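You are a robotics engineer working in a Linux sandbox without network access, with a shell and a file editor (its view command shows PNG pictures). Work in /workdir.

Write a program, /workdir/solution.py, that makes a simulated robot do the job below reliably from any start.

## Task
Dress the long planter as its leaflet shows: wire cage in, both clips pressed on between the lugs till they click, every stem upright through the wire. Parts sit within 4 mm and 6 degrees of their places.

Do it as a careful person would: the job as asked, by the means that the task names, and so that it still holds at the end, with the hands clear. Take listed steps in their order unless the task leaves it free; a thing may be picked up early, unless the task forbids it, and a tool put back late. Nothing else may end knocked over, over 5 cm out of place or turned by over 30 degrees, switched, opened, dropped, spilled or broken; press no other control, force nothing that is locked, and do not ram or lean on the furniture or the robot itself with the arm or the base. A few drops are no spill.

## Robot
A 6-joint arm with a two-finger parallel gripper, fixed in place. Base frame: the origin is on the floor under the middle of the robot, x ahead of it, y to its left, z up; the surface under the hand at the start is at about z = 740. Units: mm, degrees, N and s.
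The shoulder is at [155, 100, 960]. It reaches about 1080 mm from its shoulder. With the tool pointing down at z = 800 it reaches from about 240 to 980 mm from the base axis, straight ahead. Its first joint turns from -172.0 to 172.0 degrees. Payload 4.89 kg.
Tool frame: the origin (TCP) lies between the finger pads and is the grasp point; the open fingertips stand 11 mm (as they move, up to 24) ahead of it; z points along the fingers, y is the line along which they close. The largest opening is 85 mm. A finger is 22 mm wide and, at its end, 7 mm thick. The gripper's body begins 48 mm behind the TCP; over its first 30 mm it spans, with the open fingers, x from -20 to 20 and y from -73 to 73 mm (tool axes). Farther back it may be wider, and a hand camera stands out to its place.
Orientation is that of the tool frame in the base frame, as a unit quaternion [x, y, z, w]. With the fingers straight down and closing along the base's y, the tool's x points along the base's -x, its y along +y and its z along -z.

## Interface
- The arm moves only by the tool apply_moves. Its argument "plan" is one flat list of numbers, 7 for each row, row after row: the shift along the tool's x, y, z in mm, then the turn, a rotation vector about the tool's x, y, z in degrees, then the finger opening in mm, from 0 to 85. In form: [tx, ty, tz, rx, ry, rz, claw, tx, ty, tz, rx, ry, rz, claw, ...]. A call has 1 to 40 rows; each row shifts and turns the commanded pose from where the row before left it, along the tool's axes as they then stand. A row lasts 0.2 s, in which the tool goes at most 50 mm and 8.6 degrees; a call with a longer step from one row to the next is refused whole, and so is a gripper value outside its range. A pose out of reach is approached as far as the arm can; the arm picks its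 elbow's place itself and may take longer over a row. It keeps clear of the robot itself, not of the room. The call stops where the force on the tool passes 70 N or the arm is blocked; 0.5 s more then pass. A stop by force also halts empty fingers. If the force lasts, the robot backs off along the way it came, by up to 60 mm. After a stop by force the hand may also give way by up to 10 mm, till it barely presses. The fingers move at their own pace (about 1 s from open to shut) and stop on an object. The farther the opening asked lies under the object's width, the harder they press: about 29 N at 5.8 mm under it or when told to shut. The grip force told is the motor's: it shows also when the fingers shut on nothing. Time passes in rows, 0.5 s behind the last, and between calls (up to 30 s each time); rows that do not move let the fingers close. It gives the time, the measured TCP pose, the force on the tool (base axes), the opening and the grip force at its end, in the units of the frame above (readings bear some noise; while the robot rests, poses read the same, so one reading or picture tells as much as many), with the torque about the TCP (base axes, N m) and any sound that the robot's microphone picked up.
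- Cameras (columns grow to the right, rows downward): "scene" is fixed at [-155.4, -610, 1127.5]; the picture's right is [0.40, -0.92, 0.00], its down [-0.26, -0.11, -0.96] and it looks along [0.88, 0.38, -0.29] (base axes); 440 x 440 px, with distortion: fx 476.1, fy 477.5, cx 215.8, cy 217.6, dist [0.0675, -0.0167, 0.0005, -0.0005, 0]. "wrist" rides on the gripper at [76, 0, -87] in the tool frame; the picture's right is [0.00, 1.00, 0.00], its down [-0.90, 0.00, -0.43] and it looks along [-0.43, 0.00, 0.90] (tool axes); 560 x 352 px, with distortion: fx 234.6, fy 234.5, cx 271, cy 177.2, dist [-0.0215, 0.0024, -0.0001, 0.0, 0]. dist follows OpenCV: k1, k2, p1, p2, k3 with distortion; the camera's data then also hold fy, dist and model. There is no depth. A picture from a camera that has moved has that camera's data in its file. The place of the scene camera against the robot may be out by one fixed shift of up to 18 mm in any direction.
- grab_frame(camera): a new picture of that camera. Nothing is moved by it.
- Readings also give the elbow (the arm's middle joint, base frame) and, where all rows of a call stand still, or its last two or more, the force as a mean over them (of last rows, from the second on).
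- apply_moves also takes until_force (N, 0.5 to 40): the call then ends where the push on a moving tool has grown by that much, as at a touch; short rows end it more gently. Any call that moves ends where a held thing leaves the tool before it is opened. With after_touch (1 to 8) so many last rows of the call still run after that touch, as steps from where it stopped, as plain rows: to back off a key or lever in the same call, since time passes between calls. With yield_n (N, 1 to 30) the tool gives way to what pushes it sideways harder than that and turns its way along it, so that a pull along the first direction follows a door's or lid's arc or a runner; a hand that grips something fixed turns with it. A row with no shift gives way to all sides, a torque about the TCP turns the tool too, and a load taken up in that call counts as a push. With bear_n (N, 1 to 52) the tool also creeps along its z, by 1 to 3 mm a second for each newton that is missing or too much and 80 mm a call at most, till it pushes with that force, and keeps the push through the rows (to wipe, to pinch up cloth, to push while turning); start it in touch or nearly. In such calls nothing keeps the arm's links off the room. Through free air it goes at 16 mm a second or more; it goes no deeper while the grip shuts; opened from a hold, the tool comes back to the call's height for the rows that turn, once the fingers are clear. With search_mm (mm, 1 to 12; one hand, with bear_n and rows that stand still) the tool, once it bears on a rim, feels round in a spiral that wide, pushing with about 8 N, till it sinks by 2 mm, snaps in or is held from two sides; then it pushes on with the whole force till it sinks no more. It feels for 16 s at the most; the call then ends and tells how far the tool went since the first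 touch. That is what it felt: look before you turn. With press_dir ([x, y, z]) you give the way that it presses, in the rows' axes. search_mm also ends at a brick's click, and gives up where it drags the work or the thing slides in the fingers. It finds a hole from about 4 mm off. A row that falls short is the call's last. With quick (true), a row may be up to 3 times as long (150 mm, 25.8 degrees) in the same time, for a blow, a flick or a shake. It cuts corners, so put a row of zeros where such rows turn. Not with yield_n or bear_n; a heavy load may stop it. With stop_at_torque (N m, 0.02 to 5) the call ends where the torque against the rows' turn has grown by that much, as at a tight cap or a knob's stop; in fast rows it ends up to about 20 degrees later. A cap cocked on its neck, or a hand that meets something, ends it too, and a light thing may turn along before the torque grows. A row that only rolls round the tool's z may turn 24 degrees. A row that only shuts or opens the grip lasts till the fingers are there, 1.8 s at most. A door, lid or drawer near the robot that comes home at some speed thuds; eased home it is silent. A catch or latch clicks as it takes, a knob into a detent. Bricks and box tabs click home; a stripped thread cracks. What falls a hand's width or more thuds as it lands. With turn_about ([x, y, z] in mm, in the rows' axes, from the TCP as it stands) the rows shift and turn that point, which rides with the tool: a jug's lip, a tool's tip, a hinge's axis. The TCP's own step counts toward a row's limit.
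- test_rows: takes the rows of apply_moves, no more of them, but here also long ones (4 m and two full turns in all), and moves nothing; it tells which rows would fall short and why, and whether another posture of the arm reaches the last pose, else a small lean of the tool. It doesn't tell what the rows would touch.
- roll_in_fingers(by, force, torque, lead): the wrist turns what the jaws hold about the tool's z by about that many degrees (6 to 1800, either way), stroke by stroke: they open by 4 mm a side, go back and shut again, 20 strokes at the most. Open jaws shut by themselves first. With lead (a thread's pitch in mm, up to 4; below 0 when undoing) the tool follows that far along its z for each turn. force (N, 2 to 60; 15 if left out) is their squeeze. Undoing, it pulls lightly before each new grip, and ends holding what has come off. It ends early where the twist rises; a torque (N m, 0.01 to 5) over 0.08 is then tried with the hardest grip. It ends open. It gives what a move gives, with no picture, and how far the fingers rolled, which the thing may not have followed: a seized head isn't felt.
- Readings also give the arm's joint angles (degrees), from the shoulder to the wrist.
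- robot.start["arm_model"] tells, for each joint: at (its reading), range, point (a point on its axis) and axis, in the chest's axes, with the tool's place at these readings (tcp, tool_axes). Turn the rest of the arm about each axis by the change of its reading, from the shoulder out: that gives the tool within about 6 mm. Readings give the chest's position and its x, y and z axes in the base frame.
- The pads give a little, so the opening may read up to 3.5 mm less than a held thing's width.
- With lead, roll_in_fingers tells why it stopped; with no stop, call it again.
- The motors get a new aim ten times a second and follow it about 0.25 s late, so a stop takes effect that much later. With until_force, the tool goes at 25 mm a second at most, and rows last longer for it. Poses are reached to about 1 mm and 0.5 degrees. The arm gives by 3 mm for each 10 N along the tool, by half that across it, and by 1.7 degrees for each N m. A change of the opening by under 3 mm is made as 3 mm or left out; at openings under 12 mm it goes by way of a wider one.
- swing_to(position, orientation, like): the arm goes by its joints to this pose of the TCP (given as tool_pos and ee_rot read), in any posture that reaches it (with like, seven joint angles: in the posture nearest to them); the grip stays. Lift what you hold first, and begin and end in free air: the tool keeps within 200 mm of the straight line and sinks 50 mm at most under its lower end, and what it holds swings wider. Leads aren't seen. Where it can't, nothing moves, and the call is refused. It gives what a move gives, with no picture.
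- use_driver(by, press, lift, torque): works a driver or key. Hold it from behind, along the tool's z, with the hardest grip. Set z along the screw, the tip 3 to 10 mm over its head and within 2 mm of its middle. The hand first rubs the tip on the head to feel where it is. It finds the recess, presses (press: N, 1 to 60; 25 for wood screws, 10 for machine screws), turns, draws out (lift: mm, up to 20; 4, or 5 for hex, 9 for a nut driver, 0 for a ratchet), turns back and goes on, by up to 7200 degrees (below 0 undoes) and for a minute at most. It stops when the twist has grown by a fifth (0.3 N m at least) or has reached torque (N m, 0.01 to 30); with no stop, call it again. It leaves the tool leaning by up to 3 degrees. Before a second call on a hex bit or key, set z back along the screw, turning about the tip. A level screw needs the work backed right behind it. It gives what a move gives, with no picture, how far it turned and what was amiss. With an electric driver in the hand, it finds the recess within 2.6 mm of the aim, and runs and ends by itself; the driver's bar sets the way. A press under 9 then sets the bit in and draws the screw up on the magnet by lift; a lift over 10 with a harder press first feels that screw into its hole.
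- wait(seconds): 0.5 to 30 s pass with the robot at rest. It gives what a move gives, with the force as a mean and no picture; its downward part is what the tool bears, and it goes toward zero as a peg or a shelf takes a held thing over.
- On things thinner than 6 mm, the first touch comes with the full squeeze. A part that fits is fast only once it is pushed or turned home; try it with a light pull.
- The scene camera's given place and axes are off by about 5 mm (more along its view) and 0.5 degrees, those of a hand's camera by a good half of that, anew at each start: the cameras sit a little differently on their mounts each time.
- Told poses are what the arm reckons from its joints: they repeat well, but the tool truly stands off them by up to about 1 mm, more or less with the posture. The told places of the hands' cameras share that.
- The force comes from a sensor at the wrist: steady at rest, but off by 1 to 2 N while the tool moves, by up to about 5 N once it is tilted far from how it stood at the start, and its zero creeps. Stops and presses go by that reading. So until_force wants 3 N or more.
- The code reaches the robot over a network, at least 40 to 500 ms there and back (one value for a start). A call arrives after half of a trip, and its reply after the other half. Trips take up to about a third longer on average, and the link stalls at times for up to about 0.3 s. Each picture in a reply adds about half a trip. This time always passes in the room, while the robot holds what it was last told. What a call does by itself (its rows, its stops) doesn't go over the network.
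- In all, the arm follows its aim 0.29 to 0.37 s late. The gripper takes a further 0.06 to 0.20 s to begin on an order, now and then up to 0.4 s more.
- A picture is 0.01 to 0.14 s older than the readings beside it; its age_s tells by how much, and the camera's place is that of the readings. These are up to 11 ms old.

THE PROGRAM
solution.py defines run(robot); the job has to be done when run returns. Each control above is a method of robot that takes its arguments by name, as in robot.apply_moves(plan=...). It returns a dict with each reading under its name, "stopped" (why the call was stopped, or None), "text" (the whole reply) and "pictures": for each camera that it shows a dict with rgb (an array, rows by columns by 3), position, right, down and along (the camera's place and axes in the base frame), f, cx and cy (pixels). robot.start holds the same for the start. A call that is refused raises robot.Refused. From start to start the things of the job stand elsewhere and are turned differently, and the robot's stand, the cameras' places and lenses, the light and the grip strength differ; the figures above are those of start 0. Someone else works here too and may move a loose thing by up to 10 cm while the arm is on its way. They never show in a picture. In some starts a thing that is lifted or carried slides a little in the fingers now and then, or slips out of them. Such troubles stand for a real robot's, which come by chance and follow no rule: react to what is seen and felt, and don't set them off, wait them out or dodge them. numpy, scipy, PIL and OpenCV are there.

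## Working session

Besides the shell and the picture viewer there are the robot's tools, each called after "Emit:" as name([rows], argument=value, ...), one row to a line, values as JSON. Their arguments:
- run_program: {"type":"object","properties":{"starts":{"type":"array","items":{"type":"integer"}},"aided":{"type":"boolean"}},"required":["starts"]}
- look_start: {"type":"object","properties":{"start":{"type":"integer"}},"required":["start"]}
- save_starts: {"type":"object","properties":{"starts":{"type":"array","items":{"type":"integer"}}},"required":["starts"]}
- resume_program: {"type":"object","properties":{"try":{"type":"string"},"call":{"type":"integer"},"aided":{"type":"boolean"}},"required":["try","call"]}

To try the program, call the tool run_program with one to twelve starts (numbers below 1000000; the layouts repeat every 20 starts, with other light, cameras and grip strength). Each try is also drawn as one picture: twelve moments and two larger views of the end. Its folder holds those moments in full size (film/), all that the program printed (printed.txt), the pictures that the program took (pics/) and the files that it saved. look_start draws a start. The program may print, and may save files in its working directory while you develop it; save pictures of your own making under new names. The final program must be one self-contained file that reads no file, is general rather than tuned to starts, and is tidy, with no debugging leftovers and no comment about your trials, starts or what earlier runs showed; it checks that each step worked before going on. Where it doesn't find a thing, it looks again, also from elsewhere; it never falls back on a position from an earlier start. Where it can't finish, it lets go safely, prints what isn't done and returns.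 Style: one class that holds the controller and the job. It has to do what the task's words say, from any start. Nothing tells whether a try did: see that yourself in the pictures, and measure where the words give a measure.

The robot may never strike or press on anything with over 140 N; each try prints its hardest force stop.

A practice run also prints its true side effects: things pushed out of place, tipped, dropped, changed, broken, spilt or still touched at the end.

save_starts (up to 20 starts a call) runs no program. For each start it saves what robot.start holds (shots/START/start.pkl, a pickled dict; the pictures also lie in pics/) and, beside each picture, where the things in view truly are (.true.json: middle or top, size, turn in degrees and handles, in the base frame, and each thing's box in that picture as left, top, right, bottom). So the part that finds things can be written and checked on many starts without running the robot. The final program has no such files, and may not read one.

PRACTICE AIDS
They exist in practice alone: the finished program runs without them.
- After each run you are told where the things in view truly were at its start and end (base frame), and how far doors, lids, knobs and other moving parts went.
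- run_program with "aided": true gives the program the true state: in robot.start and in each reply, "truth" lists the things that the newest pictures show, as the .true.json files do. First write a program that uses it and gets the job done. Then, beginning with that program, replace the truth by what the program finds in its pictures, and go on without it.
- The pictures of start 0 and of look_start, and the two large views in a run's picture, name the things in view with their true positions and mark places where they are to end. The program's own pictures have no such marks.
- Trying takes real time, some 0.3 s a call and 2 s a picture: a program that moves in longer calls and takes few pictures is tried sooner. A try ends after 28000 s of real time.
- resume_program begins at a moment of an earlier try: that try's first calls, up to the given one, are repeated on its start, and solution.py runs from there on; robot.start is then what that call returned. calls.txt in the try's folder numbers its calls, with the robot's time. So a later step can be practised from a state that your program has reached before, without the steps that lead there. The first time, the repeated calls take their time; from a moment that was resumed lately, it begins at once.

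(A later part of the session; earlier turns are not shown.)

```bash
cd /workdir && cat src/30_camera.py src/40_parts.py
```

```text
    # ------------------------------------------------------------------ pictures

    def make_view(self, picture):
        """A wrist picture with its camera's told pose; rows that the fingers may hide are left out."""
        left, _, right = np.linalg.svd(np.array([picture["right"], picture["down"], picture["along"]]).T)
        return SimpleNamespace(
            log=np.log(picture["rgb"].astype(np.float32) + 12), told=pose(picture["position"], left @ right),
            focal=np.array([picture["f"], picture["fy"]]), centre=np.array([picture["cx"], picture["cy"]]),
            dist=picture["dist"], last_row=picture["cy"] + 0.13 * picture["fy"], layers={})

    def camera(self, view):
        return view.told @ self.mount_error

    def project(self, view, points):
        """Pixels of points in the base frame, and the pixels per mm at each of them."""
        local = carry(inv(self.camera(view)), points)
        depth = np.maximum(local[..., 2:], 1.0)
        xy = np.clip(local[..., :2] / depth, -2, 2)
        r2 = (xy ** 2).sum(-1, keepdims=True)
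        pixels = xy * (1 + view.dist[0] * r2 + view.dist[1] * r2 ** 2) * view.focal + view.centre
        return pixels, view.focal[0] / depth

    @staticmethod
    def in_sight(view, pixels):
        """From 0 outside the picture or behind the fingers to 1 well within it."""
        x, y = pixels[..., 0], pixels[..., 1]
        return np.clip(np.min([x, y, view.log.shape[1] - 1 - x, view.last_row - y], 0) / 6, 0, 1)

    def seen_mean(self, view, points, values, weights=1.0):
        """The mean of the values at those points that are in sight. It shrinks if they are few."""
        weights = weights * self.in_sight(view, self.project(view, points)[0])
        return (values * weights).sum(-1) / np.maximum(weights.sum(-1), 0.3 * weights.shape[-1])

    @staticmethod
    def sample(view, layer, blur, pixels):
        if (layer, blur) not in view.layers:
            smooth = cv2.GaussianBlur(LAYERS[layer](*np.moveaxis(view.log, 2, 0)), (0, 0), blur)
            view.layers[layer, blur] = cv2.resize(smooth, None, fx=3, fy=3, interpolation=cv2.INTER_CUBIC)
        index = np.moveaxis(pixels[..., ::-1], -1, 0) * 3 + 1
        return ndimage.map_coordinates(view.layers[layer, blur], index, order=1, mode="nearest")

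    def across(self, view, layer, blur, points, tangents, reach):
        """A layer's values on lines and `reach` pixels to their left and right, as seen from above."""
        pixels = self.project(view, points)[0]
        way = self.project(view, points + tangents)[0] - pixels
        side = way[..., ::-1] * (1, -1) / (np.linalg.norm(way, axis=-1, keepdims=True) + 1e-9) * reach
        return self.sample(view, layer, blur, np.stack([pixels + side, pixels, pixels - side]))

    @staticmethod
    def climb(score, steps, rounds=30):
        """The numbers near zero at which the score is highest; `steps` gives their sizes."""
        axes = np.diag(np.asarray(steps, float))

        def slope(x):
            return np.array([score(x @ axes - 0.2 * axis) - score(x @ axes + 0.2 * axis) for axis in axes]) / 0.4

        best = optimize.minimize(lambda x: -score(x @ axes), np.zeros(len(axes)), jac=slope, method="SLSQP",
                                 bounds=[(-15, 15)] * len(axes), options={"maxiter": rounds, "ftol": 1e-3})
        return best.x @ axes

    def search_outline(self, view, layer, half, z, contrast, count=1):
        """The best places for a level rectangle at height z, as (score, pose) pairs.

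        `contrast` rates the values inside, on and outside one of its sides.
        """
        cell, reach, size = 2.0, 3, 200
        grid = np.dstack([*np.mgrid[-size:size + 1, -size:size + 1] * cell, np.zeros((2 * size + 1,) * 2)])
        middle = BENCH @ flat(np.mean(BENCH_X), np.mean(BENCH_Y), z)
        pixels = self.project(view, carry(middle, grid))[0]
        plan = np.float32([self.sample(view, layer, 0.8, pixels), self.in_sight(view, pixels),
                           self.on_bench(carry(middle, grid))]).transpose(1, 2, 0)
        found = []
        for yaw in range(0, 180, 3):
            turned = cv2.warpAffine(plan, cv2.getRotationMatrix2D((size, size), -yaw, 1), plan.shape[:2])
            top, seen, allowed = turned.transpose(2, 0, 1)
            sides = []
            for axis in (0, 1):
                for sign in (1, -1):
                    rating = contrast(np.roll(top, sign * reach, axis), top, np.roll(top, -sign * reach, axis)) * seen
                    rating = ndimage.uniform_filter1d(rating, round(1.8 * half[1 - axis] / cell), 1 - axis)
                    sides.append(np.roll(rating, -sign * round(half[axis] / cell), axis))
            ends, flanks = sides[0] + sides[1], sides[2] + sides[3] + 2 * np.minimum(sides[2], sides[3])
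            score = (ends + flanks) / 6 * allowed
            for _ in range(count):
                row, column = np.unravel_index(score.argmax(), score.shape)
                found.append((score[row, column],
                              middle @ flat(0, 0, BENCH_Z - z, yaw) @ pose(grid[row, column])))
                cv2.circle(score, (int(column), int(row)), round(half[0] / cell), 0, -1)
        best = []
        for score, frame in sorted(found, key=lambda item: -item[0]):
            if all(np.linalg.norm((frame - other)[:3, 3]) > half[0] for _, other in best):
                best.append((score, frame))
        return best[:count]

    @staticmethod
    def on_bench(points):
        x, y, _ = np.moveaxis(carry(inv(BENCH), points), -1, 0)
        return (x > BENCH_X[0]) & (x < BENCH_X[1]) & (y > BENCH_Y[0]) & (y < BENCH_Y[1])

    def snap(self):
        return self.make_view(self.robot.grab_frame(camera="wrist")["pictures"]["wrist"])

    def viewpoint(self, target, yaw, slant, distance=200.0):
        """A tool pose from which the camera, facing `yaw`, sees the target `slant` off the vertical."""
        ray = heading(yaw) * np.sin(np.radians(slant)) - UP * np.cos(np.radians(slant))
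        tool = pointing_down((0, 0, 0), yaw, slant - 14)
        tool = shifted(tool, target - ray * distance - carry(tool, CAMERA_AT))
        return shifted(tool, ray / ray[2] * (self.raised(tool) - tool)[2, 3])

    def look(self, target, yaw, slant, distance=200.0):
        self.travel(self.viewpoint(target, yaw, slant, distance))
        return self.snap()

    def overviews(self):
        """Pictures of the whole bench, each from elsewhere."""
        middle = carry(BENCH, (np.mean(BENCH_X) - 20, np.mean(BENCH_Y), BENCH_Z))
        for yaw, slant in ((0, 12), (0, 25), (35, 12), (-35, 12)):
            yield self.look(middle, BENCH_HEADING + yaw, slant, 560)

    # ------------------------------------------------------------------ cage, planter and clips

    @staticmethod
    def cage_wires():
        """The cage's stout frame and the mesh of its top deck, as points and tangents."""
        low, top = CAGE_DECKS
        frame = rectangle(CAGE_HALF, low) + rectangle(CAGE_HALF, top)
        for side in (-1, 1):
            frame += [((side * x, y, low), (side * x, y, top)) for x in CAGE_POSTS for y in (-CAGE_HALF[1], CAGE_HALF[1])]
            frame += [((side * HANDLE_X, -11, HANDLE_TOP), (side * HANDLE_X, 11, HANDLE_TOP))]
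        radius = CAGE_PITCH / 3 ** 0.5
        mesh = []
        for row in range(-4, 5):
            for column in range(-9, 9):
                cell = np.array([(column + row % 2 / 2) * CAGE_PITCH, row * 1.5 * radius, top])
                mesh += [(cell + radius * heading(a), cell + radius * heading(a + 60)) for a in (-30, 30, 90)]
        points, tangents = along_lines(mesh, 4.0)
        inside = (np.abs(points[:, :2]) < np.array(CAGE_HALF) - 4).all(1)
        return [np.vstack([stout, fine[inside]]) for stout, fine in zip(along_lines(frame, 4.0), (points, tangents))]

    def cage_match(self, views, frame, blur):
        """How well the pictures show the cage's wires, green or glinting, at this pose, from 0 to 1."""
        points, tangents = carry(frame, self.wires[0]), self.wires[1] @ frame[:3, :3].T
        total = 0.0
        for view in views:
            left, on, right = self.across(view, "wire", blur, points, tangents, 1.5 + 1.5 * blur)
            green = on - (left + right) / 2
            left, on, right = self.across(view, "grey", blur, points, tangents, 1.5 + 1.5 * blur)
            glint = np.maximum(on - np.maximum(left, right), 0)
            total += self.seen_mean(view, points, np.tanh(6 * green + 2 * glint))
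        return total / len(views)

    def fit_flat(self, match, views, frame, reach=0, swing=0):
        """Slides and turns a part about the vertical till it matches the pictures best.

        With `reach` and `swing`, all places that many mm and degrees round the given one are tried first.
        """
        shifts = np.arange(-reach, reach + 1, 2)
        trials = [frame @ flat(x, y, 0, yaw) for x in shifts for y in shifts for yaw in np.arange(-swing, swing + 1, 1.5)]
        frame = max(trials, key=lambda trial: match(views, trial, 1.2))
        for blur in (1.2, 0.7):
            step = self.climb(lambda s: 100 * match(views, frame @ flat(s[0], s[1], 0, s[2]), blur), (1, 1, 0.5))
            frame = frame @ flat(step[0], step[1], 0, step[2])
        return frame, match(views, frame, 0.7)

    def calibrate(self, views, frame):
        """Finds how the camera truly sits on the hand, from views of the cage from several sides."""
        self.mount_error = np.eye(4)
        frame = self.fit_flat(self.cage_match, views[:1], frame, 10, 3)[0]
        rows, places = [], []
        for view in views:
            place = self.fit_flat(self.cage_match, [view], frame, 16)[0][:3, 3]
            ray = place + UP * CAGE_DECKS[1] - view.told[:3, 3]
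            shift = view.told[:3, :3] - np.outer(ray / ray[2], view.told[2, :3])
            rows.append(np.c_[-shift[:2], np.eye(2)])
            places.append(place[:2])
        guess = np.linalg.lstsq(np.vstack(rows + [0.2 * np.eye(3, 5)]), np.r_[np.ravel(places), 0, 0, 0], rcond=None)[0]
        frame = pose((*guess[3:], BENCH_Z), frame[:3, :3])
        state = np.r_[guess[:3], np.zeros(7)]
        spread = np.array([3, 3, 4, 0.5, 0.5, 0.5, 99, 99, 0.5, 99])

        def score(values, blur):
            self.mount_error = nudge(values[:6])
            return 100 * self.cage_match(views, frame @ flat(*values[6:]), blur) - 0.05 * np.sum((values / spread) ** 2)

        for blur in (1.2, 0.7):
            state = state + self.climb(lambda s: score(state + s, blur), (1, 1, 1, 0.25, 0.25, 0.25, 1, 1, 1, 0.5), 60)
        self.mount_error = nudge(state[:6])
        return frame @ flat(*state[6:])

    def planter_match(self, views, frame, blur):
        """How well the pictures show the planter's bright rim and dark lugs at this pose, but for those under a clip."""
        def bare(points):
            return np.all([np.abs(points[:, 0] - side * CLIP_X) > 16 for side in self.clipped] + [points[:, 2] > 0], 0)

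        rim, rim_way = along_lines(rectangle(PLANTER_HALF, PLANTER_RIM, PLANTER_CORNER), 4.0)
        lugs, lug_way = along_lines([((sx * x, sy * (LUGS_Y - 1.5), PLANTER_RIM - 1), (sx * x, sy * (LUGS_Y + 1.5), PLANTER_RIM - 1))
                                     for x in LUGS_X for sx in (-1, 1) for sy in (-1, 1)], 1.5)
        inward = np.cross(UP, rim_way) * PLANTER_WALL / 2
        total = 0.0
        for view in views:
            for edge, sign in ((carry(frame, rim + inward), -1), (carry(frame, rim - inward), 1)):
                left, _, right = self.across(view, "grey", blur, edge, rim_way @ frame[:3, :3].T, blur)
                rise = np.tanh(sign * (left - right) * 5)
                total += self.seen_mean(view, edge, np.maximum(rise, -0.3 * rise), bare(rim) * (1 + np.abs(rim_way[:, 1])))
            left, on, right = self.across(view, "grey", blur, carry(frame, lugs), lug_way @ frame[:3, :3].T, 2.5 + blur)
            total += self.seen_mean(view, carry(frame, lugs), np.tanh((left + right) / 2 - on), bare(lugs))
        return total / len(views) / (3 if len(self.clipped) < 2 else 2)

    def clip_match(self, views, frame, blur):
        """How well pictures from above show the dark outline of a clip at this pose."""
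        points, tangents = along_lines(rectangle(CLIP_HALF, CLIP_BAR - 1, 1.0), 2.0)
        weights = np.where(np.abs(tangents[:, 1]) > 0.5, 3.0, np.abs(points[:, 0]) > 20)
        total = 0.0
        for view in views:
            inside, _, outside = self.across(view, "red", blur, carry(frame, points), tangents @ frame[:3, :3].T, blur)
            contrast = (np.exp(outside) - np.exp(inside)) / np.median(np.exp(outside))
            total += np.average(np.tanh(contrast * 2), weights=weights)
        return total / len(views)
```

```bash
cd /workdir && cat src/50_stems.py
```

```text
    # ------------------------------------------------------------------ finding stems

    def shaft_rating(self, view, points, tangent, blur):
        """How much the picture looks like a shaft at these points, green or dark against the light, from 0 to 1."""
        pixels, scale = self.project(view, points)
        reach = scale * (STEM_RADIUS + 1) + blur
        left, on, right = self.across(view, "shaft", blur, points, tangent, reach)
        green = on - (left + right) / 2 - 0.3 * np.abs(left - right)
        left, on, right = self.across(view, "grey", blur, points, tangent, reach)
        dark = 0.2 * (np.minimum(left, right) - on - 0.2)
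        return np.tanh(3 * np.maximum(np.maximum(green, dark), 0)) * self.in_sight(view, pixels)

    def fit_shaft(self, views, stem, heights, seen=None, blurs=(2.0, 1.0), oddity=lambda foot, axis: 0.0):
        """Shifts and tilts a stem's pose till its shaft matches at these heights, of which each view has `seen` some."""
        seen = np.ones((len(views), len(heights))) if seen is None else seen
        middle = pose(UP * heights.mean())

        def moved(s):
            return stem @ middle @ nudge([s[0], s[1], 0, s[2], s[3], 0]) @ inv(middle)

        def ratings(trial, blur):
            return seen * [self.shaft_rating(view, carry(trial, heights[:, None] * UP), trial[:3, 2], blur) for view in views]

        def score(trial, blur):
            return ratings(trial, blur).sum() - oddity(trial[:3, 3], trial[:3, 2])

        for blur in blurs:
            stem = moved(self.climb(lambda s: score(moved(s), blur) - 0.01 * s @ s, (1, 1, 1.5, 1.5)))
        return stem, ratings(stem, blurs[-1]).sum(1) / np.maximum(seen.sum(1), 1)

    def shaft_candidates(self, views, middle, reach):
        """Places round `middle` where all pictures show an upright shaft over the stand's top."""
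        cell = 2.0
        grid = np.mgrid[-reach:reach:cell, -reach:reach:cell].transpose(1, 2, 0) + middle[:2]
        votes = np.zeros((len(views),) + grid.shape[:2])
        for vote, view in zip(votes, views):
            for height in range(50, 110, 6):
                points = np.dstack([grid, np.full(vote.shape, BENCH_Z + STAND_FLOOR + height)])
                vote += self.shaft_rating(view, points, UP, 1.5) / 10
        score = np.sqrt(votes).mean(0) ** 2
        peaks = (score == ndimage.maximum_filter(score, 7)) & (score > 0.06)
        return [flat(*place, BENCH_Z + STAND_FLOOR) for place in grid[peaks][np.argsort(-score[peaks])][:25]]

    def head_rating(self, view, stem, kind):
        """The share of the place of this kind's head that has its colour, or None if it is out of sight."""
        low, high = HEADS[kind][0][0], HEADS[kind][-1][0]
        spots = [(0, 0, 0)] + [radius * heading(a) for radius in (5, 10) for a in range(0, 360, 45)]
        pixels = self.project(view, carry(stem, np.array(spots) + UP * min((low + high) / 2, low + 18)))[0]
        if not self.in_sight(view, pixels).all():
            return None
        wire, yellow, grey = (self.sample(view, layer, 1.0, pixels) for layer in ("wire", "yellow", "grey"))
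        red, green = -wire, 0.6 * wire + 0.4 * yellow
        return np.mean({
            "dahlia": (red > 0.35) & (red < 1.2) & (yellow < 0.17),
            "orange": (red > 0.65) & (yellow > 0.1),
            "sprig": (green > 0.06) & (red < 0.02),
            "white": 0.8 * ((green < 0.08) & (red < 0.25) & (grey > np.median(view.log) - 0.4)),
            "red": (red > 0.85) & (yellow < 0.15),
        }[kind])

    def name_stem(self, views, stem):
        """The kind whose head the pictures show on this shaft, and how surely."""
        votes = {}
        for kind in HEADS:
            ratings = [rating for view in views if (rating := self.head_rating(view, stem, kind)) is not None]
            votes[kind] = np.mean(np.sqrt(ratings)) ** 2 if len(ratings) > 1 else 0.0
        kind = max(votes, key=votes.get)
        return kind, votes[kind]

    def stems_in(self, views, middle):
        """The stems that stand round `middle` outside the planter."""
        found = []
        for place in self.shaft_candidates(views, middle, 200):
            stem, _ = self.fit_shaft(views, place, np.arange(STAND_TOP, 108, 2))
            kind, _ = self.name_stem(views, stem)
            stem, ratings = self.fit_shaft(views, stem, np.arange(STAND_TOP, HEADS[kind][0][0] - 8, 2), blurs=(1.0,))
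            kind, sureness = self.name_stem(views, stem)
            shaft = np.mean(np.sqrt(ratings)) ** 2 * (2.5 if kind == "sprig" else 1)
            if shaft > 0.18 and sureness > 0.45 and tilt(stem) < 9 and not self.over_planter(stem[:3, 3]):
                found.append(SimpleNamespace(kind=kind, pose=stem, score=shaft * sureness, cell=None, missed=[]))
        return found

    # ------------------------------------------------------------------ measuring stems

    def over_planter(self, point):
        return (np.abs(carry(inv(self.planter), point)[:2]) < PLANTER_HALF).all()

    def bare_heights(self, stem):
        """The heights over the foot at which a standing stem's shaft can be seen."""
        return np.arange(6 if self.over_planter(stem.pose[:3, 3]) else STAND_TOP, HEADS[stem.kind][0][0] - 4, 2.0)

    def visible(self, eye, points, stem):
        """Which points of a stem no head, no other shaft, the planter or the side table hides from the eye."""
        def at(z):
            part = np.maximum((z - points[..., 2:]) / (eye[2] - points[..., 2:]), 0)
            return points + part * (eye - points), part[..., 0] > 0

        crossing, below = at(self.planter[2, 3] + PLANTER_RIM)
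        x, y, _ = np.moveaxis(np.abs(carry(inv(self.planter), crossing)), -1, 0)
        inside = (x < CLIP_X - CLIP_HALF[1] - 3) & (y < PLANTER_HALF[1] - 4)
        beyond = (x > PLANTER_HALF[0] + 4) | (y > PLANTER_HALF[1] + 4)
        clear = ~below | (inside if self.over_planter(stem.pose[:3, 3]) else beyond)
        x, y, _ = np.moveaxis(carry(inv(BENCH), at(SIDE_TABLE_CORNER[2])[0]), -1, 0)
        clear &= (x < SIDE_TABLE_CORNER[0]) | (y > SIDE_TABLE_CORNER[1])
        rays = unit(points - eye)
        for other in self.stems:
            foot, axis = other.pose[:3, 3], other.pose[:3, 2]
            for height, radius in HEADS[other.kind]:
                crossing, below = at(foot[2] + height)
                clear &= ~below | (np.linalg.norm(crossing - foot - axis * height, axis=-1) > radius + 2)
            if other is not stem:
                normal = np.cross(axis, rays)
                height = (np.cross(eye - foot, rays) * normal).sum(-1) / (normal ** 2).sum(-1)
                clear &= (np.abs(unit(normal) @ (foot - eye)) > 6.5) | (height < 0) | (height > HEADS[other.kind][0][0])
        return clear

    @staticmethod
    def insight(eye, stem, heights):
        """What a view of a shaft at these heights tells about the places of its foot and of its point 100 mm up."""
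        ray = carry(stem, UP * 70) - eye
        side = unit(np.cross(UP, ray))[:2]
        rows = np.hstack([np.outer(1 - heights / 100, side), np.outer(heights / 100, side)])
        return rows.T @ rows * np.hypot(*unit(ray)[:2]) * 250 ** 2 / (ray @ ray)

    @staticmethod
    def doubt(insights):
        """About how many mm a fit to views with these insights may be off."""
        return np.trace(inv(sum(insights) + 1e-3 * np.eye(4))) ** 0.5

    def viewpoints_for(self, stem):
        """Tool poses for looking at a standing stem: the pair that tells most, then the best from other sides."""
        heights = self.bare_heights(stem)
        points = carry(stem.pose, heights[:, None] * UP)
        tools, insights = [], []
        for roll in range(-150, 151, 15):
            for slant in (22, 34, 46):
                tool = self.viewpoint(points.mean(0), BENCH_HEADING + roll, slant)
                if self.in_reach(tool) and self.clearance(tool, self.hand_points(85), []) > 20:
                    eye = carry(tool, CAMERA_AT)
                    tools.append(tool)
                    insights.append(self.insight(eye, stem.pose, heights[self.visible(eye, points, stem)]) * (1 - abs(roll) / 900))

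        def doubt(chosen):
            return self.doubt([insights[i] for i in chosen])

        def worst_doubt(added):
            """The doubt with one more view, should an earlier one have shown nothing, nor those like it."""
            return max(doubt([i for i in (*chosen, added) if abs(rolls[i] - rolls[blind]) > 20]) for blind in chosen)

        rolls = [self.roll_of(tool) for tool in tools]
        chosen = sorted(min(itertools.combinations(range(len(tools)), 2), key=doubt),
                        key=lambda i: abs(rolls[i] - self.roll_of(self.tool)))
        while len(chosen) < 5:
            chosen.append(min(set(range(len(tools))) - set(chosen), key=worst_doubt))
        return [tools[i] for i in chosen]

    def oddity(self, cell, feet, axes):
        """How unlikely a stem that was set into this cell is to stand so: far from its rest, or through other cells."""
        if not cell:
            return 0.0
        odd = 0.7 * np.log1p(np.sum((feet - self.at_rest(cell)[:3, 3])[..., :2] ** 2, -1) / 4)
        for deck in CAGE_DECKS:
            off = np.linalg.norm((feet + axes * deck - carry(self.cage, (*cell, 0)))[..., :2], axis=-1)
            odd = odd + np.clip(off - CELL_PLAY, 0, 2.5) ** 2
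        return odd

    def fit_standing(self, stem, views, reach):
        """The likeliest pose of a standing stem within `reach` of its cell or place, and how well the pictures show it."""
        heights, eyes = self.bare_heights(stem), [view.told[:3, 3] for view in views]
        deck, oddity = CAGE_DECKS[1], functools.partial(self.oddity, stem.cell)
        pivot = carry(self.cage, (*stem.cell, deck)) if stem.cell else carry(stem.pose, UP * deck)
        steps = range(-reach, reach + 1, 2)
        pivots = pivot + np.array([[(x, y, 0)] for x in steps for y in steps if np.hypot(x, y) < reach + 0.5])
        axes = unit(UP + 0.045 * np.array([(x, y, 0) for x in range(-4, 5) for y in range(-4, 5) if np.hypot(x, y) < 4.5]))
        points = pivots[:, None] + axes[:, None] * (heights[::3, None] - deck)
        score = -oddity(pivots - axes * deck, axes) - 0.1 * np.linalg.norm(pivots - pivot, axis=-1)
        for view, eye in zip(views, eyes):
            seen = self.visible(eye, points[:, [len(axes) // 2]], stem)
            score = score + 3 * np.sum(self.shaft_rating(view, points, UP, 2.0) * seen, -1)
        place, axis = np.unravel_index(score.argmax(), score.shape)
        fitted = standing(pivots[place, 0] - axes[axis] * deck, axes[axis], 0)
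        for blur in (2.0, 1.0):
            points = carry(fitted, heights[:, None] * UP)
            seen = np.array([self.visible(eye, points, stem) * self.in_sight(view, self.project(view, points)[0])
                             for view, eye in zip(views, eyes)])
            fitted, ratings = self.fit_shaft(views, fitted, heights, seen, (blur,), oddity)
        shown = ratings > (0.09 if stem.kind == "sprig" else 0.15)
        doubt = self.doubt([self.insight(eye, fitted, heights[(row > 0.5) & good]) for eye, row, good in zip(eyes, seen, shown)])
        self.debug = ratings, seen.sum(1), doubt  # debug
        clear = doubt < 2.2 and tilt(fitted) < 20 and np.linalg.norm(carry(fitted, UP * deck) - pivot) < reach + 1.5
        return SimpleNamespace(pose=fitted @ pose(UP * (stem.pose - fitted)[2, 3]), score=ratings @ seen.sum(1), clear=clear, doubt=doubt)

    def measure_stem(self, stem, content=lambda: True):
        """Looks at a standing stem from side after side, till it shows well and the result is `content`.

        Updates its pose and those of its neighbours. Gives the views, or None if it is not there.
        A planted stem whose shaft is too dim is known by its head.
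        """
        views = []
        for tool in self.viewpoints_for(stem):
            self.travel(tool)
            views.append(self.snap())
            if len(views) > 1:
                fit = self.fit_standing(stem, views, 6 if stem.cell else 14)
                if fit.clear:
                    stem.pose = fit.pose
                    if content() or len(views) > 3:
                        break
        if not fit.clear:
            wide = self.fit_standing(stem, views, 24)
            if wide.clear and wide.score > 1.5 * fit.score:
                stem.pose = wide.pose
            elif not stem.cell or max(self.head_rating(view, stem.pose, stem.kind) or 0 for view in views) < 0.4:
                return None
        for other in self.stems:
            if 0 < distance(other.pose, stem.pose) < 80:
                fit = self.fit_standing(other, views, 6 if other.cell else 14)
                other.pose = fit.pose if fit.clear else other.pose
        return views
```

```bash
cd /workdir && cat src/60_plan.py src/70_fit.py
```

```text
    # ------------------------------------------------------------------ choosing grasps

    def grip_point(self):
        """Where a shaft is held, in the tool frame: near the corner of the pads, so that the fingers stay short of the mesh."""
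        return np.array([GRIP_ACROSS, 0, self.fingertip(STEM_WIDTH) - GRIP_DEPTH])

    def hold_for(self, slant, height):
        """A held stem's pose in the tool frame. Its x points to the side on which the hand is."""
        return pose(self.grip_point(), turn((0, slant, 0)) @ turn((180, 0, 0))) @ pose(-UP * height)

    def ways(self, stages, hold, side):
        """Tool poses from a grip out into the open: with the stem passing through its stages, and without it."""
        carrying = [standing(stage[:3, 3], stage[:3, 2], side) @ inv(hold) for stage in stages]
        back = BACK_OFF / np.hypot(*hold[:2, 2])
        leaving = [shifted(carrying[0] @ pose(-UP * back * part), UP * rise) for part, rise in RETREAT]
        return ([self.pulled_in(tool, stage[:3, 3], stage[:3, 2]) for tool, stage in zip(carrying, stages)],
                [self.pulled_in(tool, stages[0][:3, 3], stages[0][:3, 2]) for tool in leaving])

    def approach(self, stages, hold, blocks):
        """The ways to and from a stem that leave the hand most room."""
        shut, parted = self.hand_points(STEM_WIDTH), self.hand_points(PARTED)

        def worth(room, tool):
            return min(room, 10) + 0.1 * min(room, 20) - abs(self.roll_of(tool)) / 150

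        def roughly(side):
            tool = standing(stages[0][:3, 3], stages[0][:3, 2], side) @ inv(hold)
            swept = np.vstack([parted, parted - UP * BACK_OFF])
            return worth(self.clearance(tool, swept, blocks), tool) if self.in_reach(tool) else -99.0

        def fully(side):
            carrying, leaving = self.ways(stages, hold, side)
            if any(tool is None for tool in carrying + leaving):
                return SimpleNamespace(worth=-99.0, room=-99.0)
            room = min([self.clearance(tool, shut, blocks) for tool in carrying]
                       + [self.clearance(tool, parted, blocks) for tool in leaving])
            return SimpleNamespace(worth=worth(room, carrying[0]), room=room, side=side, carrying=carrying, leaving=leaving)

        sides = sorted(range(0, 360, 10), key=roughly)[-3:]
        sides = [max(range(side - 6, side + 7, 2), key=roughly) for side in sides]
        return max(map(fully, set(sides)), key=lambda way: way.worth)

    def way_for(self, stages, hold, without=None):
        way = self.approach(stages, hold, self.obstacles(without))
        if way.room < -12:
            raise RuntimeError("there is no room for the hand")
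        return way

    def in_cell(self, cell, towards, foot, lean, rise=0.0):
        """A stem's pose in a cell, `rise` over the floor, its foot shifted and its shaft leaning one way."""
        axis = UP * np.cos(np.radians(lean)) + heading(towards) * np.sin(np.radians(lean))
        return self.cage @ standing(np.array([*cell, rise]) + heading(towards) * foot, axis, towards)

    def at_rest(self, cell, lean=REST_LEAN):
        """The far row rests away from the robot and the others towards it, which leaves most room between them."""
        return self.in_cell(cell, 90 if cell[1] > 0 else -90, REST_FOOT, lean)

    def passing_lean(self, kind, cell):
        """The bearing and the lean that keep a stem's head clearest of the planted heads as it goes through its cell."""
        height, radius = widest(kind)
        heads = [(carry(inv(self.cage) @ stem.pose, UP * widest(stem.kind)[0]), widest(stem.kind)[1])
                 for stem in self.stems if stem.cell not in (None, cell) and widest(stem.kind)[0] >= height]

        def cost(option):
            slope = heading(option[0])[:2] * np.tan(np.radians(option[1]))
            gaps = [np.linalg.norm(cell + slope * (at[2] - CAGE_DECKS[1]) - at[:2]) - radius - other for at, other in heads]
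            return sum(max(6 - gap, 0) ** 2 for gap in gaps) + 0.5 * option[1]

        return min(itertools.product(range(0, 360, 30), (0, 4, 8)), key=cost)

    def settling(self, cell):
        """A stem's stages from its rest up to where its foot is over the lower deck."""
        return [self.at_rest(cell), self.in_cell(cell, 0, 0, 0, 15)]

    def let_in(self, kind, cell):
        """A stem's stages from its rest up: upright till its foot is over the lower deck, then leaning in the upper one."""
        towards, lean = self.passing_lean(kind, cell)
        stages = self.settling(cell)
        for rise in (17, 45, 73, 90):
            foot = -max(CAGE_DECKS[1] - rise, 0) * np.tan(np.radians(lean))
            stages.append(self.in_cell(cell, towards, foot, lean, rise))
        return stages

    def cell_of(self, stem):
        """The cell of the upper deck through which a planted stem goes."""
        return nearest_cell(carry(inv(self.cage) @ stem.pose, UP * CAGE_DECKS[1]))

    def eased(self, stem):
        """A planted stem's stages from where it stands till it hangs upright, its foot over the lower deck."""
        cell = self.cell_of(stem)
        astray = np.linalg.norm((inv(self.cage) @ stem.pose)[:2, 3] - cell) > 8
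        return [stem.pose, *([stem.pose @ pose(UP * 14)] if astray else []), self.settling(cell)[1]]

    def drawn_out(self, stem):
        """A stem's stages from where it stands up into the open."""
        if stem.cell:
            return self.eased(stem) + self.let_in(stem.kind, self.cell_of(stem))[2:]
        return [stem.pose @ pose(UP * rise) for rise in (0, 45, 90)]

    def choose(self, stems, *routes):
        """The stem and the grasp that leave most room on these routes, each of which gives a stem's stages."""
        options = []
        for rank, grasp in enumerate(GRASPS[stems[0].kind]):
            hold = self.hold_for(*grasp)
            for stem in stems:
                rooms = [self.approach(route(stem), hold, self.obstacles(stem)).room for route in routes]
                worth = min(*rooms, 7) + 0.02 * np.minimum(rooms, 20).sum() - 0.3 * rank - 5 * stem.missed.count(grasp)
                options.append((worth, stem, grasp, min(rooms)))
        return max(options, key=lambda option: option[0])[1:]

    # ------------------------------------------------------------------ the cage and the clips

    def sightings(self, name):
        """Likely places of a part on the bench, from one overview after another."""
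        part = OUTLINES[name]
        for overview in self.overviews():
            for score, frame in self.search_outline(overview, part.layer, part.half, BENCH_Z + part.top, part.contrast, 4):
                if score > part.rough and (name != "clip" or not self.over_planter(frame[:3, 3])):
                    yield facing_away(frame)

    def find(self, name, match, expected=None):
        """Looks for a part where it is expected, then all over the bench. Gives its pose and a view from close by."""
        for frame in itertools.chain([] if expected is None else [expected], self.sightings(name)):
            view = self.look(carry(frame, UP * OUTLINES[name].top), BENCH_HEADING, 0)
            fitted, score = self.fit_flat(match, [view], frame, 8, 3)
            print("find", name, "%.2f %.1f" % (score, distance(fitted, frame)))  # debug
            if score > OUTLINES[name].sure:
                return fitted, view
        raise RuntimeError(f"the {name} is not to be found")

    def learn_camera(self):
        """Calibrates the camera on the cage."""
        for cage in self.sightings("cage"):
            views = [self.look(carry(cage, UP * CAGE_DECKS[1]), BENCH_HEADING + roll, slant, 250)
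                     for roll, slant in ((0, 0), (0, -20), (-90, 10), (0, 40), (90, 10))]
            cage = self.calibrate(views, cage)
            if min(self.cage_match([view], cage, 0.7) for view in views) > OUTLINES["cage"].sure:
                self.spare = cage
                return
            self.mount_error = np.eye(4)
        raise RuntimeError("the cage is not to be found")

    def locate_planter(self):
        """Finds the planter anew, and with it all that is in it."""
        before = self.planter
        self.planter, view = self.find("planter", self.planter_match, before)
        if self.cage is not None:
            moved = self.planter @ inv(before)
            self.cage = self.fit_flat(self.cage_match, [view], moved @ self.cage, 4, 1.5)[0]
            for stem in self.stems:
                stem.pose = moved @ stem.pose if stem.cell else stem.pose

    def cage_in_place(self, views):
        """Whether the pictures show the cage where it was in the planter. Refines its pose."""
        cage, score = self.fit_flat(self.cage_match, views, self.cage)
        there = score > 0.12 and distance(cage, self.cage) < 3 and self.planter_match(views, self.planter, 1.2) > 0.25
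        print("[%.2f %.1f %.2f]" % (score, distance(cage, self.cage), self.planter_match(views, self.planter, 1.2)), end=" ")  # debug
        if there:
            shift = inv(self.cage) @ cage
            self.cage = self.cage @ flat(*shift[:3, 3] * 0.6, bearing(shift[:3, 0]) * 0.6)
        return there

    def pick_up(self, name, match, frame, tool, width):
        """Takes a part with the tool at this pose, after a last look at it."""
        self.opening = width + 18
        self.travel(shifted(tool, UP * 80))
        if match([self.snap()], frame, 1.2) < OUTLINES[name].sure:
            raise RuntimeError(f"the {name} has moved")
        if self.feel([tool], 20, 6):
            raise RuntimeError(f"something is in the way of the {name}")
        hold = inv(self.tool) @ frame
        hold[1, 3] = 0.0
        self.grip(0)
        if abs(self.gap - width) > 4:
            raise RuntimeError(f"the fingers missed the {name}")
        self.held = SimpleNamespace(hold=hold, underside=along_lines(rectangle(OUTLINES[name].half, 0), 7)[0], home=frame)

    def bring(self, frame):
        """The tool's pose that brings the held thing to this one."""
        return frame @ inv(self.held.hold)

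    def height_over(self, frame):
        return (inv(frame) @ self.tool @ self.held.hold)[2, 3]

    def let_go(self):
        self.grip(min(self.gap + 15, 85))
        self.move(self.tool @ pose(-UP * 25), pace=15)
        self.move(shifted(self.tool, UP * 55))

    def gauge_cage(self, view):
        """Finds how the cage hangs in the fingers."""
        grip = pose(UP * HANDLE_TOP)
        start = self.tool @ self.held.hold @ grip

        def match(step, blur):
            return self.cage_match([view], start @ nudge(step) @ inv(grip), blur)

        def refined(step):
            for blur in (1.5, 0.7):
                step = step + self.climb(lambda s: 100 * match(step + s, blur), (1, 1, 1, 0.5, 0.5, 0.5))
            return step

        trials = itertools.product([0], (-4, 0, 4), range(0, -10, -2), range(-10, 11, 2), (-4, 0, 4), [0])
        starts = np.array([np.zeros(6), *sorted(trials, key=lambda trial: match(trial, 1.5))[-6:]])
        step = max(map(refined, starts), key=lambda step: match(step, 0.7))
        print("cage hold", step, "%.2f" % match(step, 0.7))  # debug
        if match(step, 0.7) < 0.35 or np.abs(step[3:]).max() > 10:
            raise RuntimeError("the cage hangs askew")
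        self.held.hold = inv(self.tool) @ start @ nudge(step) @ inv(grip)

    def set_cage(self):
        """Sets the cage in the middle of the planter. Its place on the bench serves as a free spot from then on."""
        self.locate_planter()
        self.spare = self.find("cage", self.cage_match)[0]
        self.pick_up("cage", self.cage_match, self.spare, self.spare @ pointing_down(UP * CAGE_GRIP, 90), CAGE_WIDTH)
        seat = self.planter @ pose(UP * PLANTER_FLOOR)
        self.ferry(self.bring(shifted(seat, UP * (PLANTER_RIM + 22))))
        for _ in range(2):
            view = self.snap()
            planter, score = self.fit_flat(self.planter_match, [view], self.planter)
            print("planter %.2f %.1f" % (score, distance(planter, self.planter)))  # debug
            if score < 0.35 or distance(planter, self.planter) > 2.5:
                raise RuntimeError("the planter has moved")
            self.gauge_cage(view)
            self.move(self.bring(shifted(seat, UP * (PLANTER_RIM + 4))), pace=15)
            if not self.feel([self.bring(shifted(seat, UP * 5))], 4, 4):
                self.feel([self.bring(shifted(seat, -UP * 3))], 1, 4)
            print("cage z %.1f" % self.height_over(seat))  # debug
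            if self.height_over(seat) < 3.5:
                break
            self.move(self.bring(shifted(seat, UP * (PLANTER_RIM + 22))), pace=15)
        else:
            raise RuntimeError("the cage does not go in")
        self.let_go()
        self.cage = seat
        self.locate_planter()
        if self.cage_match([self.snap()], self.cage, 0.7) < 0.12:
            raise RuntimeError("the cage does not sit in the planter")
        print("cage", (inv(self.planter) @ self.cage)[:3, 3])  # debug

    def take_clip(self):
        """Takes a clip by its block, lengthwise, from the side that leaves the hand more room."""
        def tool_for(frame):
            return frame @ pointing_down(UP * CLIP_GRIP, 90, 20) @ pose(-UP * (self.fingertip(CLIP_WIDTH) - 3))

        def worth(frame):
            room = self.clearance(tool_for(frame), self.hand_points(round(CLIP_WIDTH) + 18), self.obstacles())
            return min(room, 10) - abs(self.roll_of(tool_for(frame))) / 100 - 99 * (not self.in_reach(tool_for(frame)))

        clip = self.find("clip", self.clip_match)[0]
        clip = max((clip, clip @ flat(0, 0, 0, 180)), key=worth)
        self.pick_up("clip", self.clip_match, clip, tool_for(clip), CLIP_WIDTH)

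    def set_clip(self, side):
        """Feels a clip in between its lugs and presses it home."""
        self.locate_planter()
        self.take_clip()
        seat = self.planter @ flat(side * CLIP_X, 0, CLIP_SEAT, -90 * side)
        to_free_spot = BENCH[:3, 1] * (BENCH[:3, 1] @ (self.spare - self.tool)[:3, 3])
        self.ferry(shifted(self.tool, to_free_spot + UP * CARRY_LIFT), self.bring(shifted(seat, UP * 30)))
        if not self.cage_in_place([self.snap()]):
            raise RuntimeError("the planter has moved")
        clicks = self.clicks
        for x, y in sorted(itertools.product((0, 1.2, -1.2, 2.4, -2.4), repeat=2), key=np.linalg.norm)[:21]:
            self.move(self.bring(seat @ pose((x, y, 16))), pace=10)
            self.feel([self.bring(seat @ pose((x, y, -3)))], 1, 4)
            print("(%g,%g) %.1f" % (x, y, self.height_over(seat)), end=" ")  # debug
            if self.height_over(seat) < 7.5:
                break
        else:
            raise RuntimeError("the clip does not go in between the lugs")
        for force in (28, 40):
            if self.clicks == clicks:
                self.feel([shifted(self.tool, -UP * 20)], 1, force)
                print("pressed", self.clicks - clicks, "%.1f" % self.height_over(seat), np.array(self.reply["force"]))  # debug
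        # A clip that resists a light pull is home, though its click was not heard.
        pressed = self.tool
        if self.clicks == clicks:
            if not self.feel([shifted(pressed, UP * 20)], 1, 3):
                raise RuntimeError("the clip does not click")
            self.move(pressed, pace=2)
        self.let_go()
        self.clipped.append(side)
```

```bash
cd /workdir && cat src/80_plant.py src/90_run.py; cat build.sh; cat dev/wrap.py
```

```text
    # ------------------------------------------------------------------ planting

    def survey_stems(self):
        """Finds the stems that wait at either end of the planter. While some are lacking, it looks again from elsewhere."""
        self.stems = [stem for stem in self.stems if stem.cell]
        for swing, end in itertools.product((0, 20, -20), (1, -1)):
            middle = carry(BENCH, (np.mean(BENCH_X) + 15, np.mean(BENCH_Y) + 220 * end, 860))
            views = [self.look(middle, BENCH_HEADING + end * (roll + swing), slant, 290)
                     for roll, slant in ((10, 40), (50, 45), (90, 50))]
            for stem in sorted(self.stems_in(views, middle), key=lambda stem: -stem.score):
                apart = all(distance(stem.pose @ pose(UP * 80), other.pose @ pose(UP * 80)) > 25 for other in self.stems)
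                # A faint stem may be made up of the shafts of others, so it has to show without those.
                if apart and (stem.score > 0.3 or self.fit_standing(stem, views, 2).doubt < 4):
                    self.stems.append(stem)
            if all(sum(stem.kind == kind for stem in self.stems) >= len(cells) for kind, cells in LEAFLET):
                break
        print("stems", "".join(stem.kind[0] for stem in self.stems))  # debug

    def note_stands(self):
        """Takes the stands to lie round the feet of the stems at either end."""
        for end in (1, -1):
            feet = [stem.pose[:2, 3] for stem in self.stems if end * (inv(self.planter) @ stem.pose)[0, 3] > 0]
            if feet:
                centre, size, yaw = cv2.minAreaRect(np.float32(feet))
                self.stands.append((*centre, BENCH_Z + STAND_TOP, np.radians(yaw), *(np.array(size) / 2 + STAND_MARGIN), 0))

    def waiting(self, kind):
        return [stem for stem in self.stems if stem.kind == kind and not stem.cell]

    def next_stem(self, kind, cell):
        """A waiting stem of this kind, freshly measured, and the grasp for it."""
        for surveyed in (False, True):
            if surveyed:
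                self.survey_stems()
            if self.waiting(kind):
                stem, grasp, _ = self.choose(self.waiting(kind), self.drawn_out, lambda stem: self.let_in(kind, cell))
                if self.measure_stem(stem):
                    return stem, grasp
        raise RuntimeError(f"no {kind} stem is to be found")

    def take_stem(self, stem, grasp, stages):
        """Takes a stem by its shaft and leads it through the stages. Gives the side from which the hand holds it."""
        way = self.way_for(stages, self.hold_for(*grasp), stem)
        print(stem.kind[0], grasp[0], "room %.0f" % way.room, end=" ")  # debug
        stem.missed.append(grasp)
        self.reaches += 1
        self.opening = PARTED
        self.travel(way.leaving[-1])
        if self.feel(way.leaving[-2:1:-1], 20, 6):
            raise RuntimeError("something is in the way of the stem")
        if not self.feel(way.leaving[1::-1], 4, 6):
            hold = inv(self.tool) @ standing(stem.pose[:3, 3], stem.pose[:3, 2], way.side)
            self.grip(0)
            if abs(self.gap - STEM_WIDTH) < 2:
                stem.missed.pop()
                self.stems = [other for other in self.stems if other is not stem]
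                self.held = SimpleNamespace(hold=hold, underside=[(0, 0, 0)], home=None,
                                            grip=carry(hold, UP * grasp[1]) * (1, 0, 1))
                self.move(*way.carrying[1:], pace=8 if stem.cell else 15)
                return way.side
        print("gap", self.gap)  # debug
        self.grip(PARTED)
        self.move(*way.leaving[1:], pace=15)
        raise RuntimeError("the fingers missed the stem")

    def foot_rating(self, view, feet, grip):
        """How much the picture looks like the dark end of a shaft that runs from the grip to each of these feet."""
        axes = unit(grip - feet)
        points = feet[..., None, :] + axes[..., None, :] * np.arange(4, 30, 3)[:, None]
        reach = self.project(view, points)[1] * (STEM_RADIUS + 1) + 1
        left, on, right = self.across(view, "red", 1.5, points, axes[..., None, :], reach)
        pixels = self.project(view, feet)[0]
        way = unit(self.project(view, feet + axes)[0] - pixels)
        beyond, within = self.sample(view, "red", 1.0, np.stack([pixels - way, pixels + way]))
        return np.mean((left + right) / 2 - on, -1) + beyond - within

    def gauge_stem(self):
        """Finds the held stem's foot: how low it is by a touch on the free spot, and where from a picture."""
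        spot = self.spare @ pose((0, -25, 0))
        over = self.way_for([spot @ pose(UP * 20)], self.held.hold).carrying[0]
        self.travel(over)
        if not self.feel([shifted(over, -UP * 14)], 4, 3) and not self.feel([shifted(over, -UP * 40)], 0.6, 3):
            raise RuntimeError("the stem is not in the fingers")
        before = self.held.hold
        touched = self.tool @ before
        touched[2, 3] = BENCH_Z - 0.4
        foot = carry(inv(self.tool), touched[:3, 3])
        self.move(shifted(self.tool, UP * 10), pace=5)
        view, grip = self.snap(), carry(self.tool, self.held.grip)
        level = flat(*carry(self.tool, foot), bearing((self.tool @ before)[:3, 0]))
        offsets = np.dstack([*np.mgrid[-40:40.1:0.25, -6:6.1:0.25], np.zeros((321, 49))])
        ratings = self.foot_rating(view, carry(level, offsets), grip)
        if ratings.max() < 0.3:
            raise RuntimeError("the stem's foot is not to be seen")
        offset = offsets[np.unravel_index(ratings.argmax(), ratings.shape)] + (FOOT_BLUR, 0, 0)
        print("gauge %.1f" % ratings.max(), offset[:2], "%.1f" % (foot - before[:3, 3])[2], end=" ")  # debug
        # Where the stem has not slid, the picture and the measure before the grasp are equally good.
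        if abs(offset[0]) < 3:
            offset[0] /= 2
        foot = carry(level, offset)
        self.held.hold = inv(self.tool) @ standing(foot, grip - foot, bearing(level[:3, 0]))

    def lower_stem(self, stem, cell, stages, side):
        """Leads the held stem down its stages without touching the wire, and lets go just over the floor.

        If something is in the way, it goes back up instead. Tells whether the stem is in.
        """
        carrying, leaving = self.ways(stages, self.held.hold, side)
        if any(tool is None for tool in carrying + leaving):
            raise RuntimeError("the cell is out of reach")
        if not self.feel(carrying[:0:-1] + [shifted(carrying[0], UP * 4)], 3, 4):
            self.feel([shifted(carrying[0], UP * 0.3)], 0.6, 3)
        print((inv(self.cage) @ self.tool @ self.held.hold)[:3, 3] - (inv(self.cage) @ self.at_rest(cell))[:3, 3], end=" ")  # debug
        if self.height_over(self.cage) > 4:
            way_up = self.ways(self.let_in(stem.kind, cell), self.held.hold, side)[0]
            self.move(*[tool for tool in way_up if tool is not None and tool[2, 3] > self.tool[2, 3] + 3], pace=8)
            return False
        self.grip(PARTED)
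        stem.pose, stem.cell = self.at_rest(cell, 3.5), cell
        self.stems.append(stem)
        self.move(*leaving[1:], pace=15)
        return True

    def set_stem(self, stem, cell):
        """Brings the held stem into its cell."""
        for tries in range(3):
            self.gauge_stem()
            way = self.way_for(self.let_in(stem.kind, cell), self.held.hold)
            self.travel(way.carrying[-1])
            there = self.cage_in_place([self.snap()])
            print("room %.0f" % way.room, "%d/%d" % self.passing_lean(stem.kind, cell), end=" ")  # debug
            if not there and not tries:
                self.locate_planter()
            elif self.lower_stem(stem, cell, self.let_in(stem.kind, cell), way.side):
                return
        raise RuntimeError("the stem does not go through the wire")

    def reset_stem(self, stem):
        """Sets a planted stem anew, if the hand has room: within its cell, or by way of the open if it is in another."""
        cell = stem.cell
        in_cell = np.allclose(self.cell_of(stem), cell)
        up, down = (self.eased(stem), self.settling(cell)) if in_cell else (self.drawn_out(stem), self.let_in(stem.kind, cell))
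        _, grasp, room = self.choose([stem], lambda _: up, lambda _: down)
        print("reset", in_cell, "%.0f" % room, end=" ")  # debug
        if room < -2:
            return False
        side = self.take_stem(stem, grasp, up)
        if not (in_cell and self.lower_stem(stem, cell, down, side)):
            self.set_stem(stem, cell)
        return True

    def stands_well(self, stem, share):
        """Whether a planted stem is seen upright in its cell, within this share of what is allowed."""
        def well():
            foot = (inv(self.cage) @ stem.pose)[:2, 3]
            return np.linalg.norm(foot - stem.cell) < share * MOST_OFF and tilt(stem.pose) < share * MOST_TILT

        views = self.measure_stem(stem, well)
        if not views:
            self.stems = [other for other in self.stems if other is not stem]
            raise RuntimeError("the stem is not in its cell")
        self.cage_in_place(views)
        print("=>", stem.kind[0], len(views), (inv(self.cage) @ stem.pose)[:2, 3] - stem.cell, "%.1f" % tilt(stem.pose), "%d" % bearing((inv(self.cage) @ stem.pose)[:3, 2]), well())  # debug
        return well()

    def plant(self, kind, cell, share):
        """Sees to it that a stem stands in the cell, and sets it anew till it stands well. Tells whether it does."""
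        stem = next((stem for stem in self.stems if stem.cell == cell), None)
        if stem is None:
            stem, grasp = self.next_stem(kind, cell)
            self.take_stem(stem, grasp, self.drawn_out(stem))
            self.set_stem(stem, cell)
        for resets in range(3):
            if self.stands_well(stem, share):
                return True
            if resets == 2 or not self.reset_stem(stem):
                return False

    # ------------------------------------------------------------------ the job

    def put_down(self):
        """Frees the hand: a part goes back to where it was taken, and a stem is laid on the free spot."""
        if self.held and self.gap > 2:
            home = self.held.home
            if home is None:
                home = self.spare @ pose((-70, 0, STEM_RADIUS), turn((0, 81, 0)) @ turn(UP * 180))
            self.travel(self.bring(shifted(home, UP * 30)))
            self.feel([self.bring(shifted(home, -UP * 5))], 2, 3)
        if self.opening == 0:
            self.let_go()

    def persist(self, name, step, *arguments):
        """Tries a step till it has worked, a few times at most. Tells whether it has."""
        for _ in range(4):
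            try:
                return step(*arguments) is not False
            except (RuntimeError, self.robot.Refused) as trouble:
                print(f"{name}: {trouble}")
            try:
                self.put_down()
            except (RuntimeError, self.robot.Refused):
                self.grip(self.gap + 15)
        return False

    def places(self):
        """The kinds and cells in the leaflet's order, from the end nearer to the easel, while there is most room."""
        side = np.sign(heading(BENCH_HEADING) @ self.planter[:3, 0]) or 1.0
        return [(kind, (side * x + 0.0, y)) for kind, cells in LEAFLET for x, y in cells]

    def take_stock(self):
        self.survey_stems()
        self.note_stands()

    def dress(self):
        """Goes through the leaflet, then over the stems again till none has had to be touched. Gives what is not done."""
        steps = [("finding the cage", self.learn_camera), ("setting the cage in", self.set_cage),
                 ("finding the stems", self.take_stock),
                 ("the first clip", lambda: self.set_clip(1)), ("the second clip", lambda: self.set_clip(-1)),
                 ("finding the planter", self.locate_planter)]
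        for index, (name, step) in enumerate(steps):
            if not self.persist(name, step):
                return [name for name, _ in steps[index:]] + ["all stems"]
        for share in (0.85, 0.97, 0.97):
            reaches, undone = self.reaches, []
            for kind, cell in self.places():
                name = f"the {kind} stem at {cell[0]:g}, {cell[1]:g}"
                if self.reply["time_s"] > PATIENCE or not self.persist(name, self.plant, kind, cell, share):
                    undone.append(name)
            if self.reaches == reaches:
                break
        return undone

    def run(self):
        undone = self.dress()
        self.persist("clearing the hand", lambda: self.move(shifted(self.raised(self.tool), UP * 50)))
        print(f"Not done: {'; '.join(undone)}." if undone else "The planter is dressed.")


def run(robot):
    PlanterDresser(robot).run()
cd /workdir; cat src/*.py > solution.py; [ "$1" = final ] || cat dev/wrap.py >> solution.py; python3 -m py_compile solution.py


import pickle, sys, traceback, time
CAP = 750
class Enough(BaseException): pass
class Spy:
    def __init__(s, robot):
        s.r = robot; s.start = robot.start; s.Refused = robot.Refused; s.log = []; s.job = None; s.t0 = time.time()
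    def __getattr__(s, name):
        def call(**k):
            if len(s.log) >= CAP or time.time() - s.t0 > 2700: raise Enough()
            d = getattr(s.r, name)(**k)
            f = sys._getframe(1); names = []
            while f and f.f_code.co_name != 'run': names.append(f.f_code.co_name); f = f.f_back
            e = {x: d.get(x) for x in ('stopped', 'time_s', 'tool_pos', 'ee_rot', 'force', 'wrist_torque', 'finger_gap', 'truth')}
            e.update(n=len(s.log) + 1, call=name, where='<'.join(names), heard=[x for x in d['text'].split('\n') if 'heard' in x], opts={a: b for a, b in k.items() if a != 'plan'}, real=time.time() - s.t0)
            j = s.job
            if j: e['state'] = pickle.dumps({k: getattr(j, k) for k in 'mount_error planter cage spare stems stands clipped tool aim gap opening held'.split()})
            s.log.append(e)
            return d
        return call
def run(robot):
    import builtins, io
    np.set_printoptions(suppress=True, precision=1, linewidth=200)
    spy = Spy(robot); job = PlanterDresser(spy); spy.job = job
    out = io.StringIO(); globals()['print'] = lambda *a, **k: builtins.print(*a, **k, file=out)
    try: job.run()
    except Enough: print('CAP')
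    except Exception: print(traceback.format_exc()[-700:])
    finally:
        pickle.dump(spy.log, open('log.pkl', 'wb')); open('out.txt', 'w').write(out.getvalue())
        builtins.print(out.getvalue().strip().split('\n')[-1][-200:], len(spy.log), 'calls', job.reply['time_s'], 'cpu %.0f real %.0f' % (time.process_time(), time.time() - spy.t0))
```

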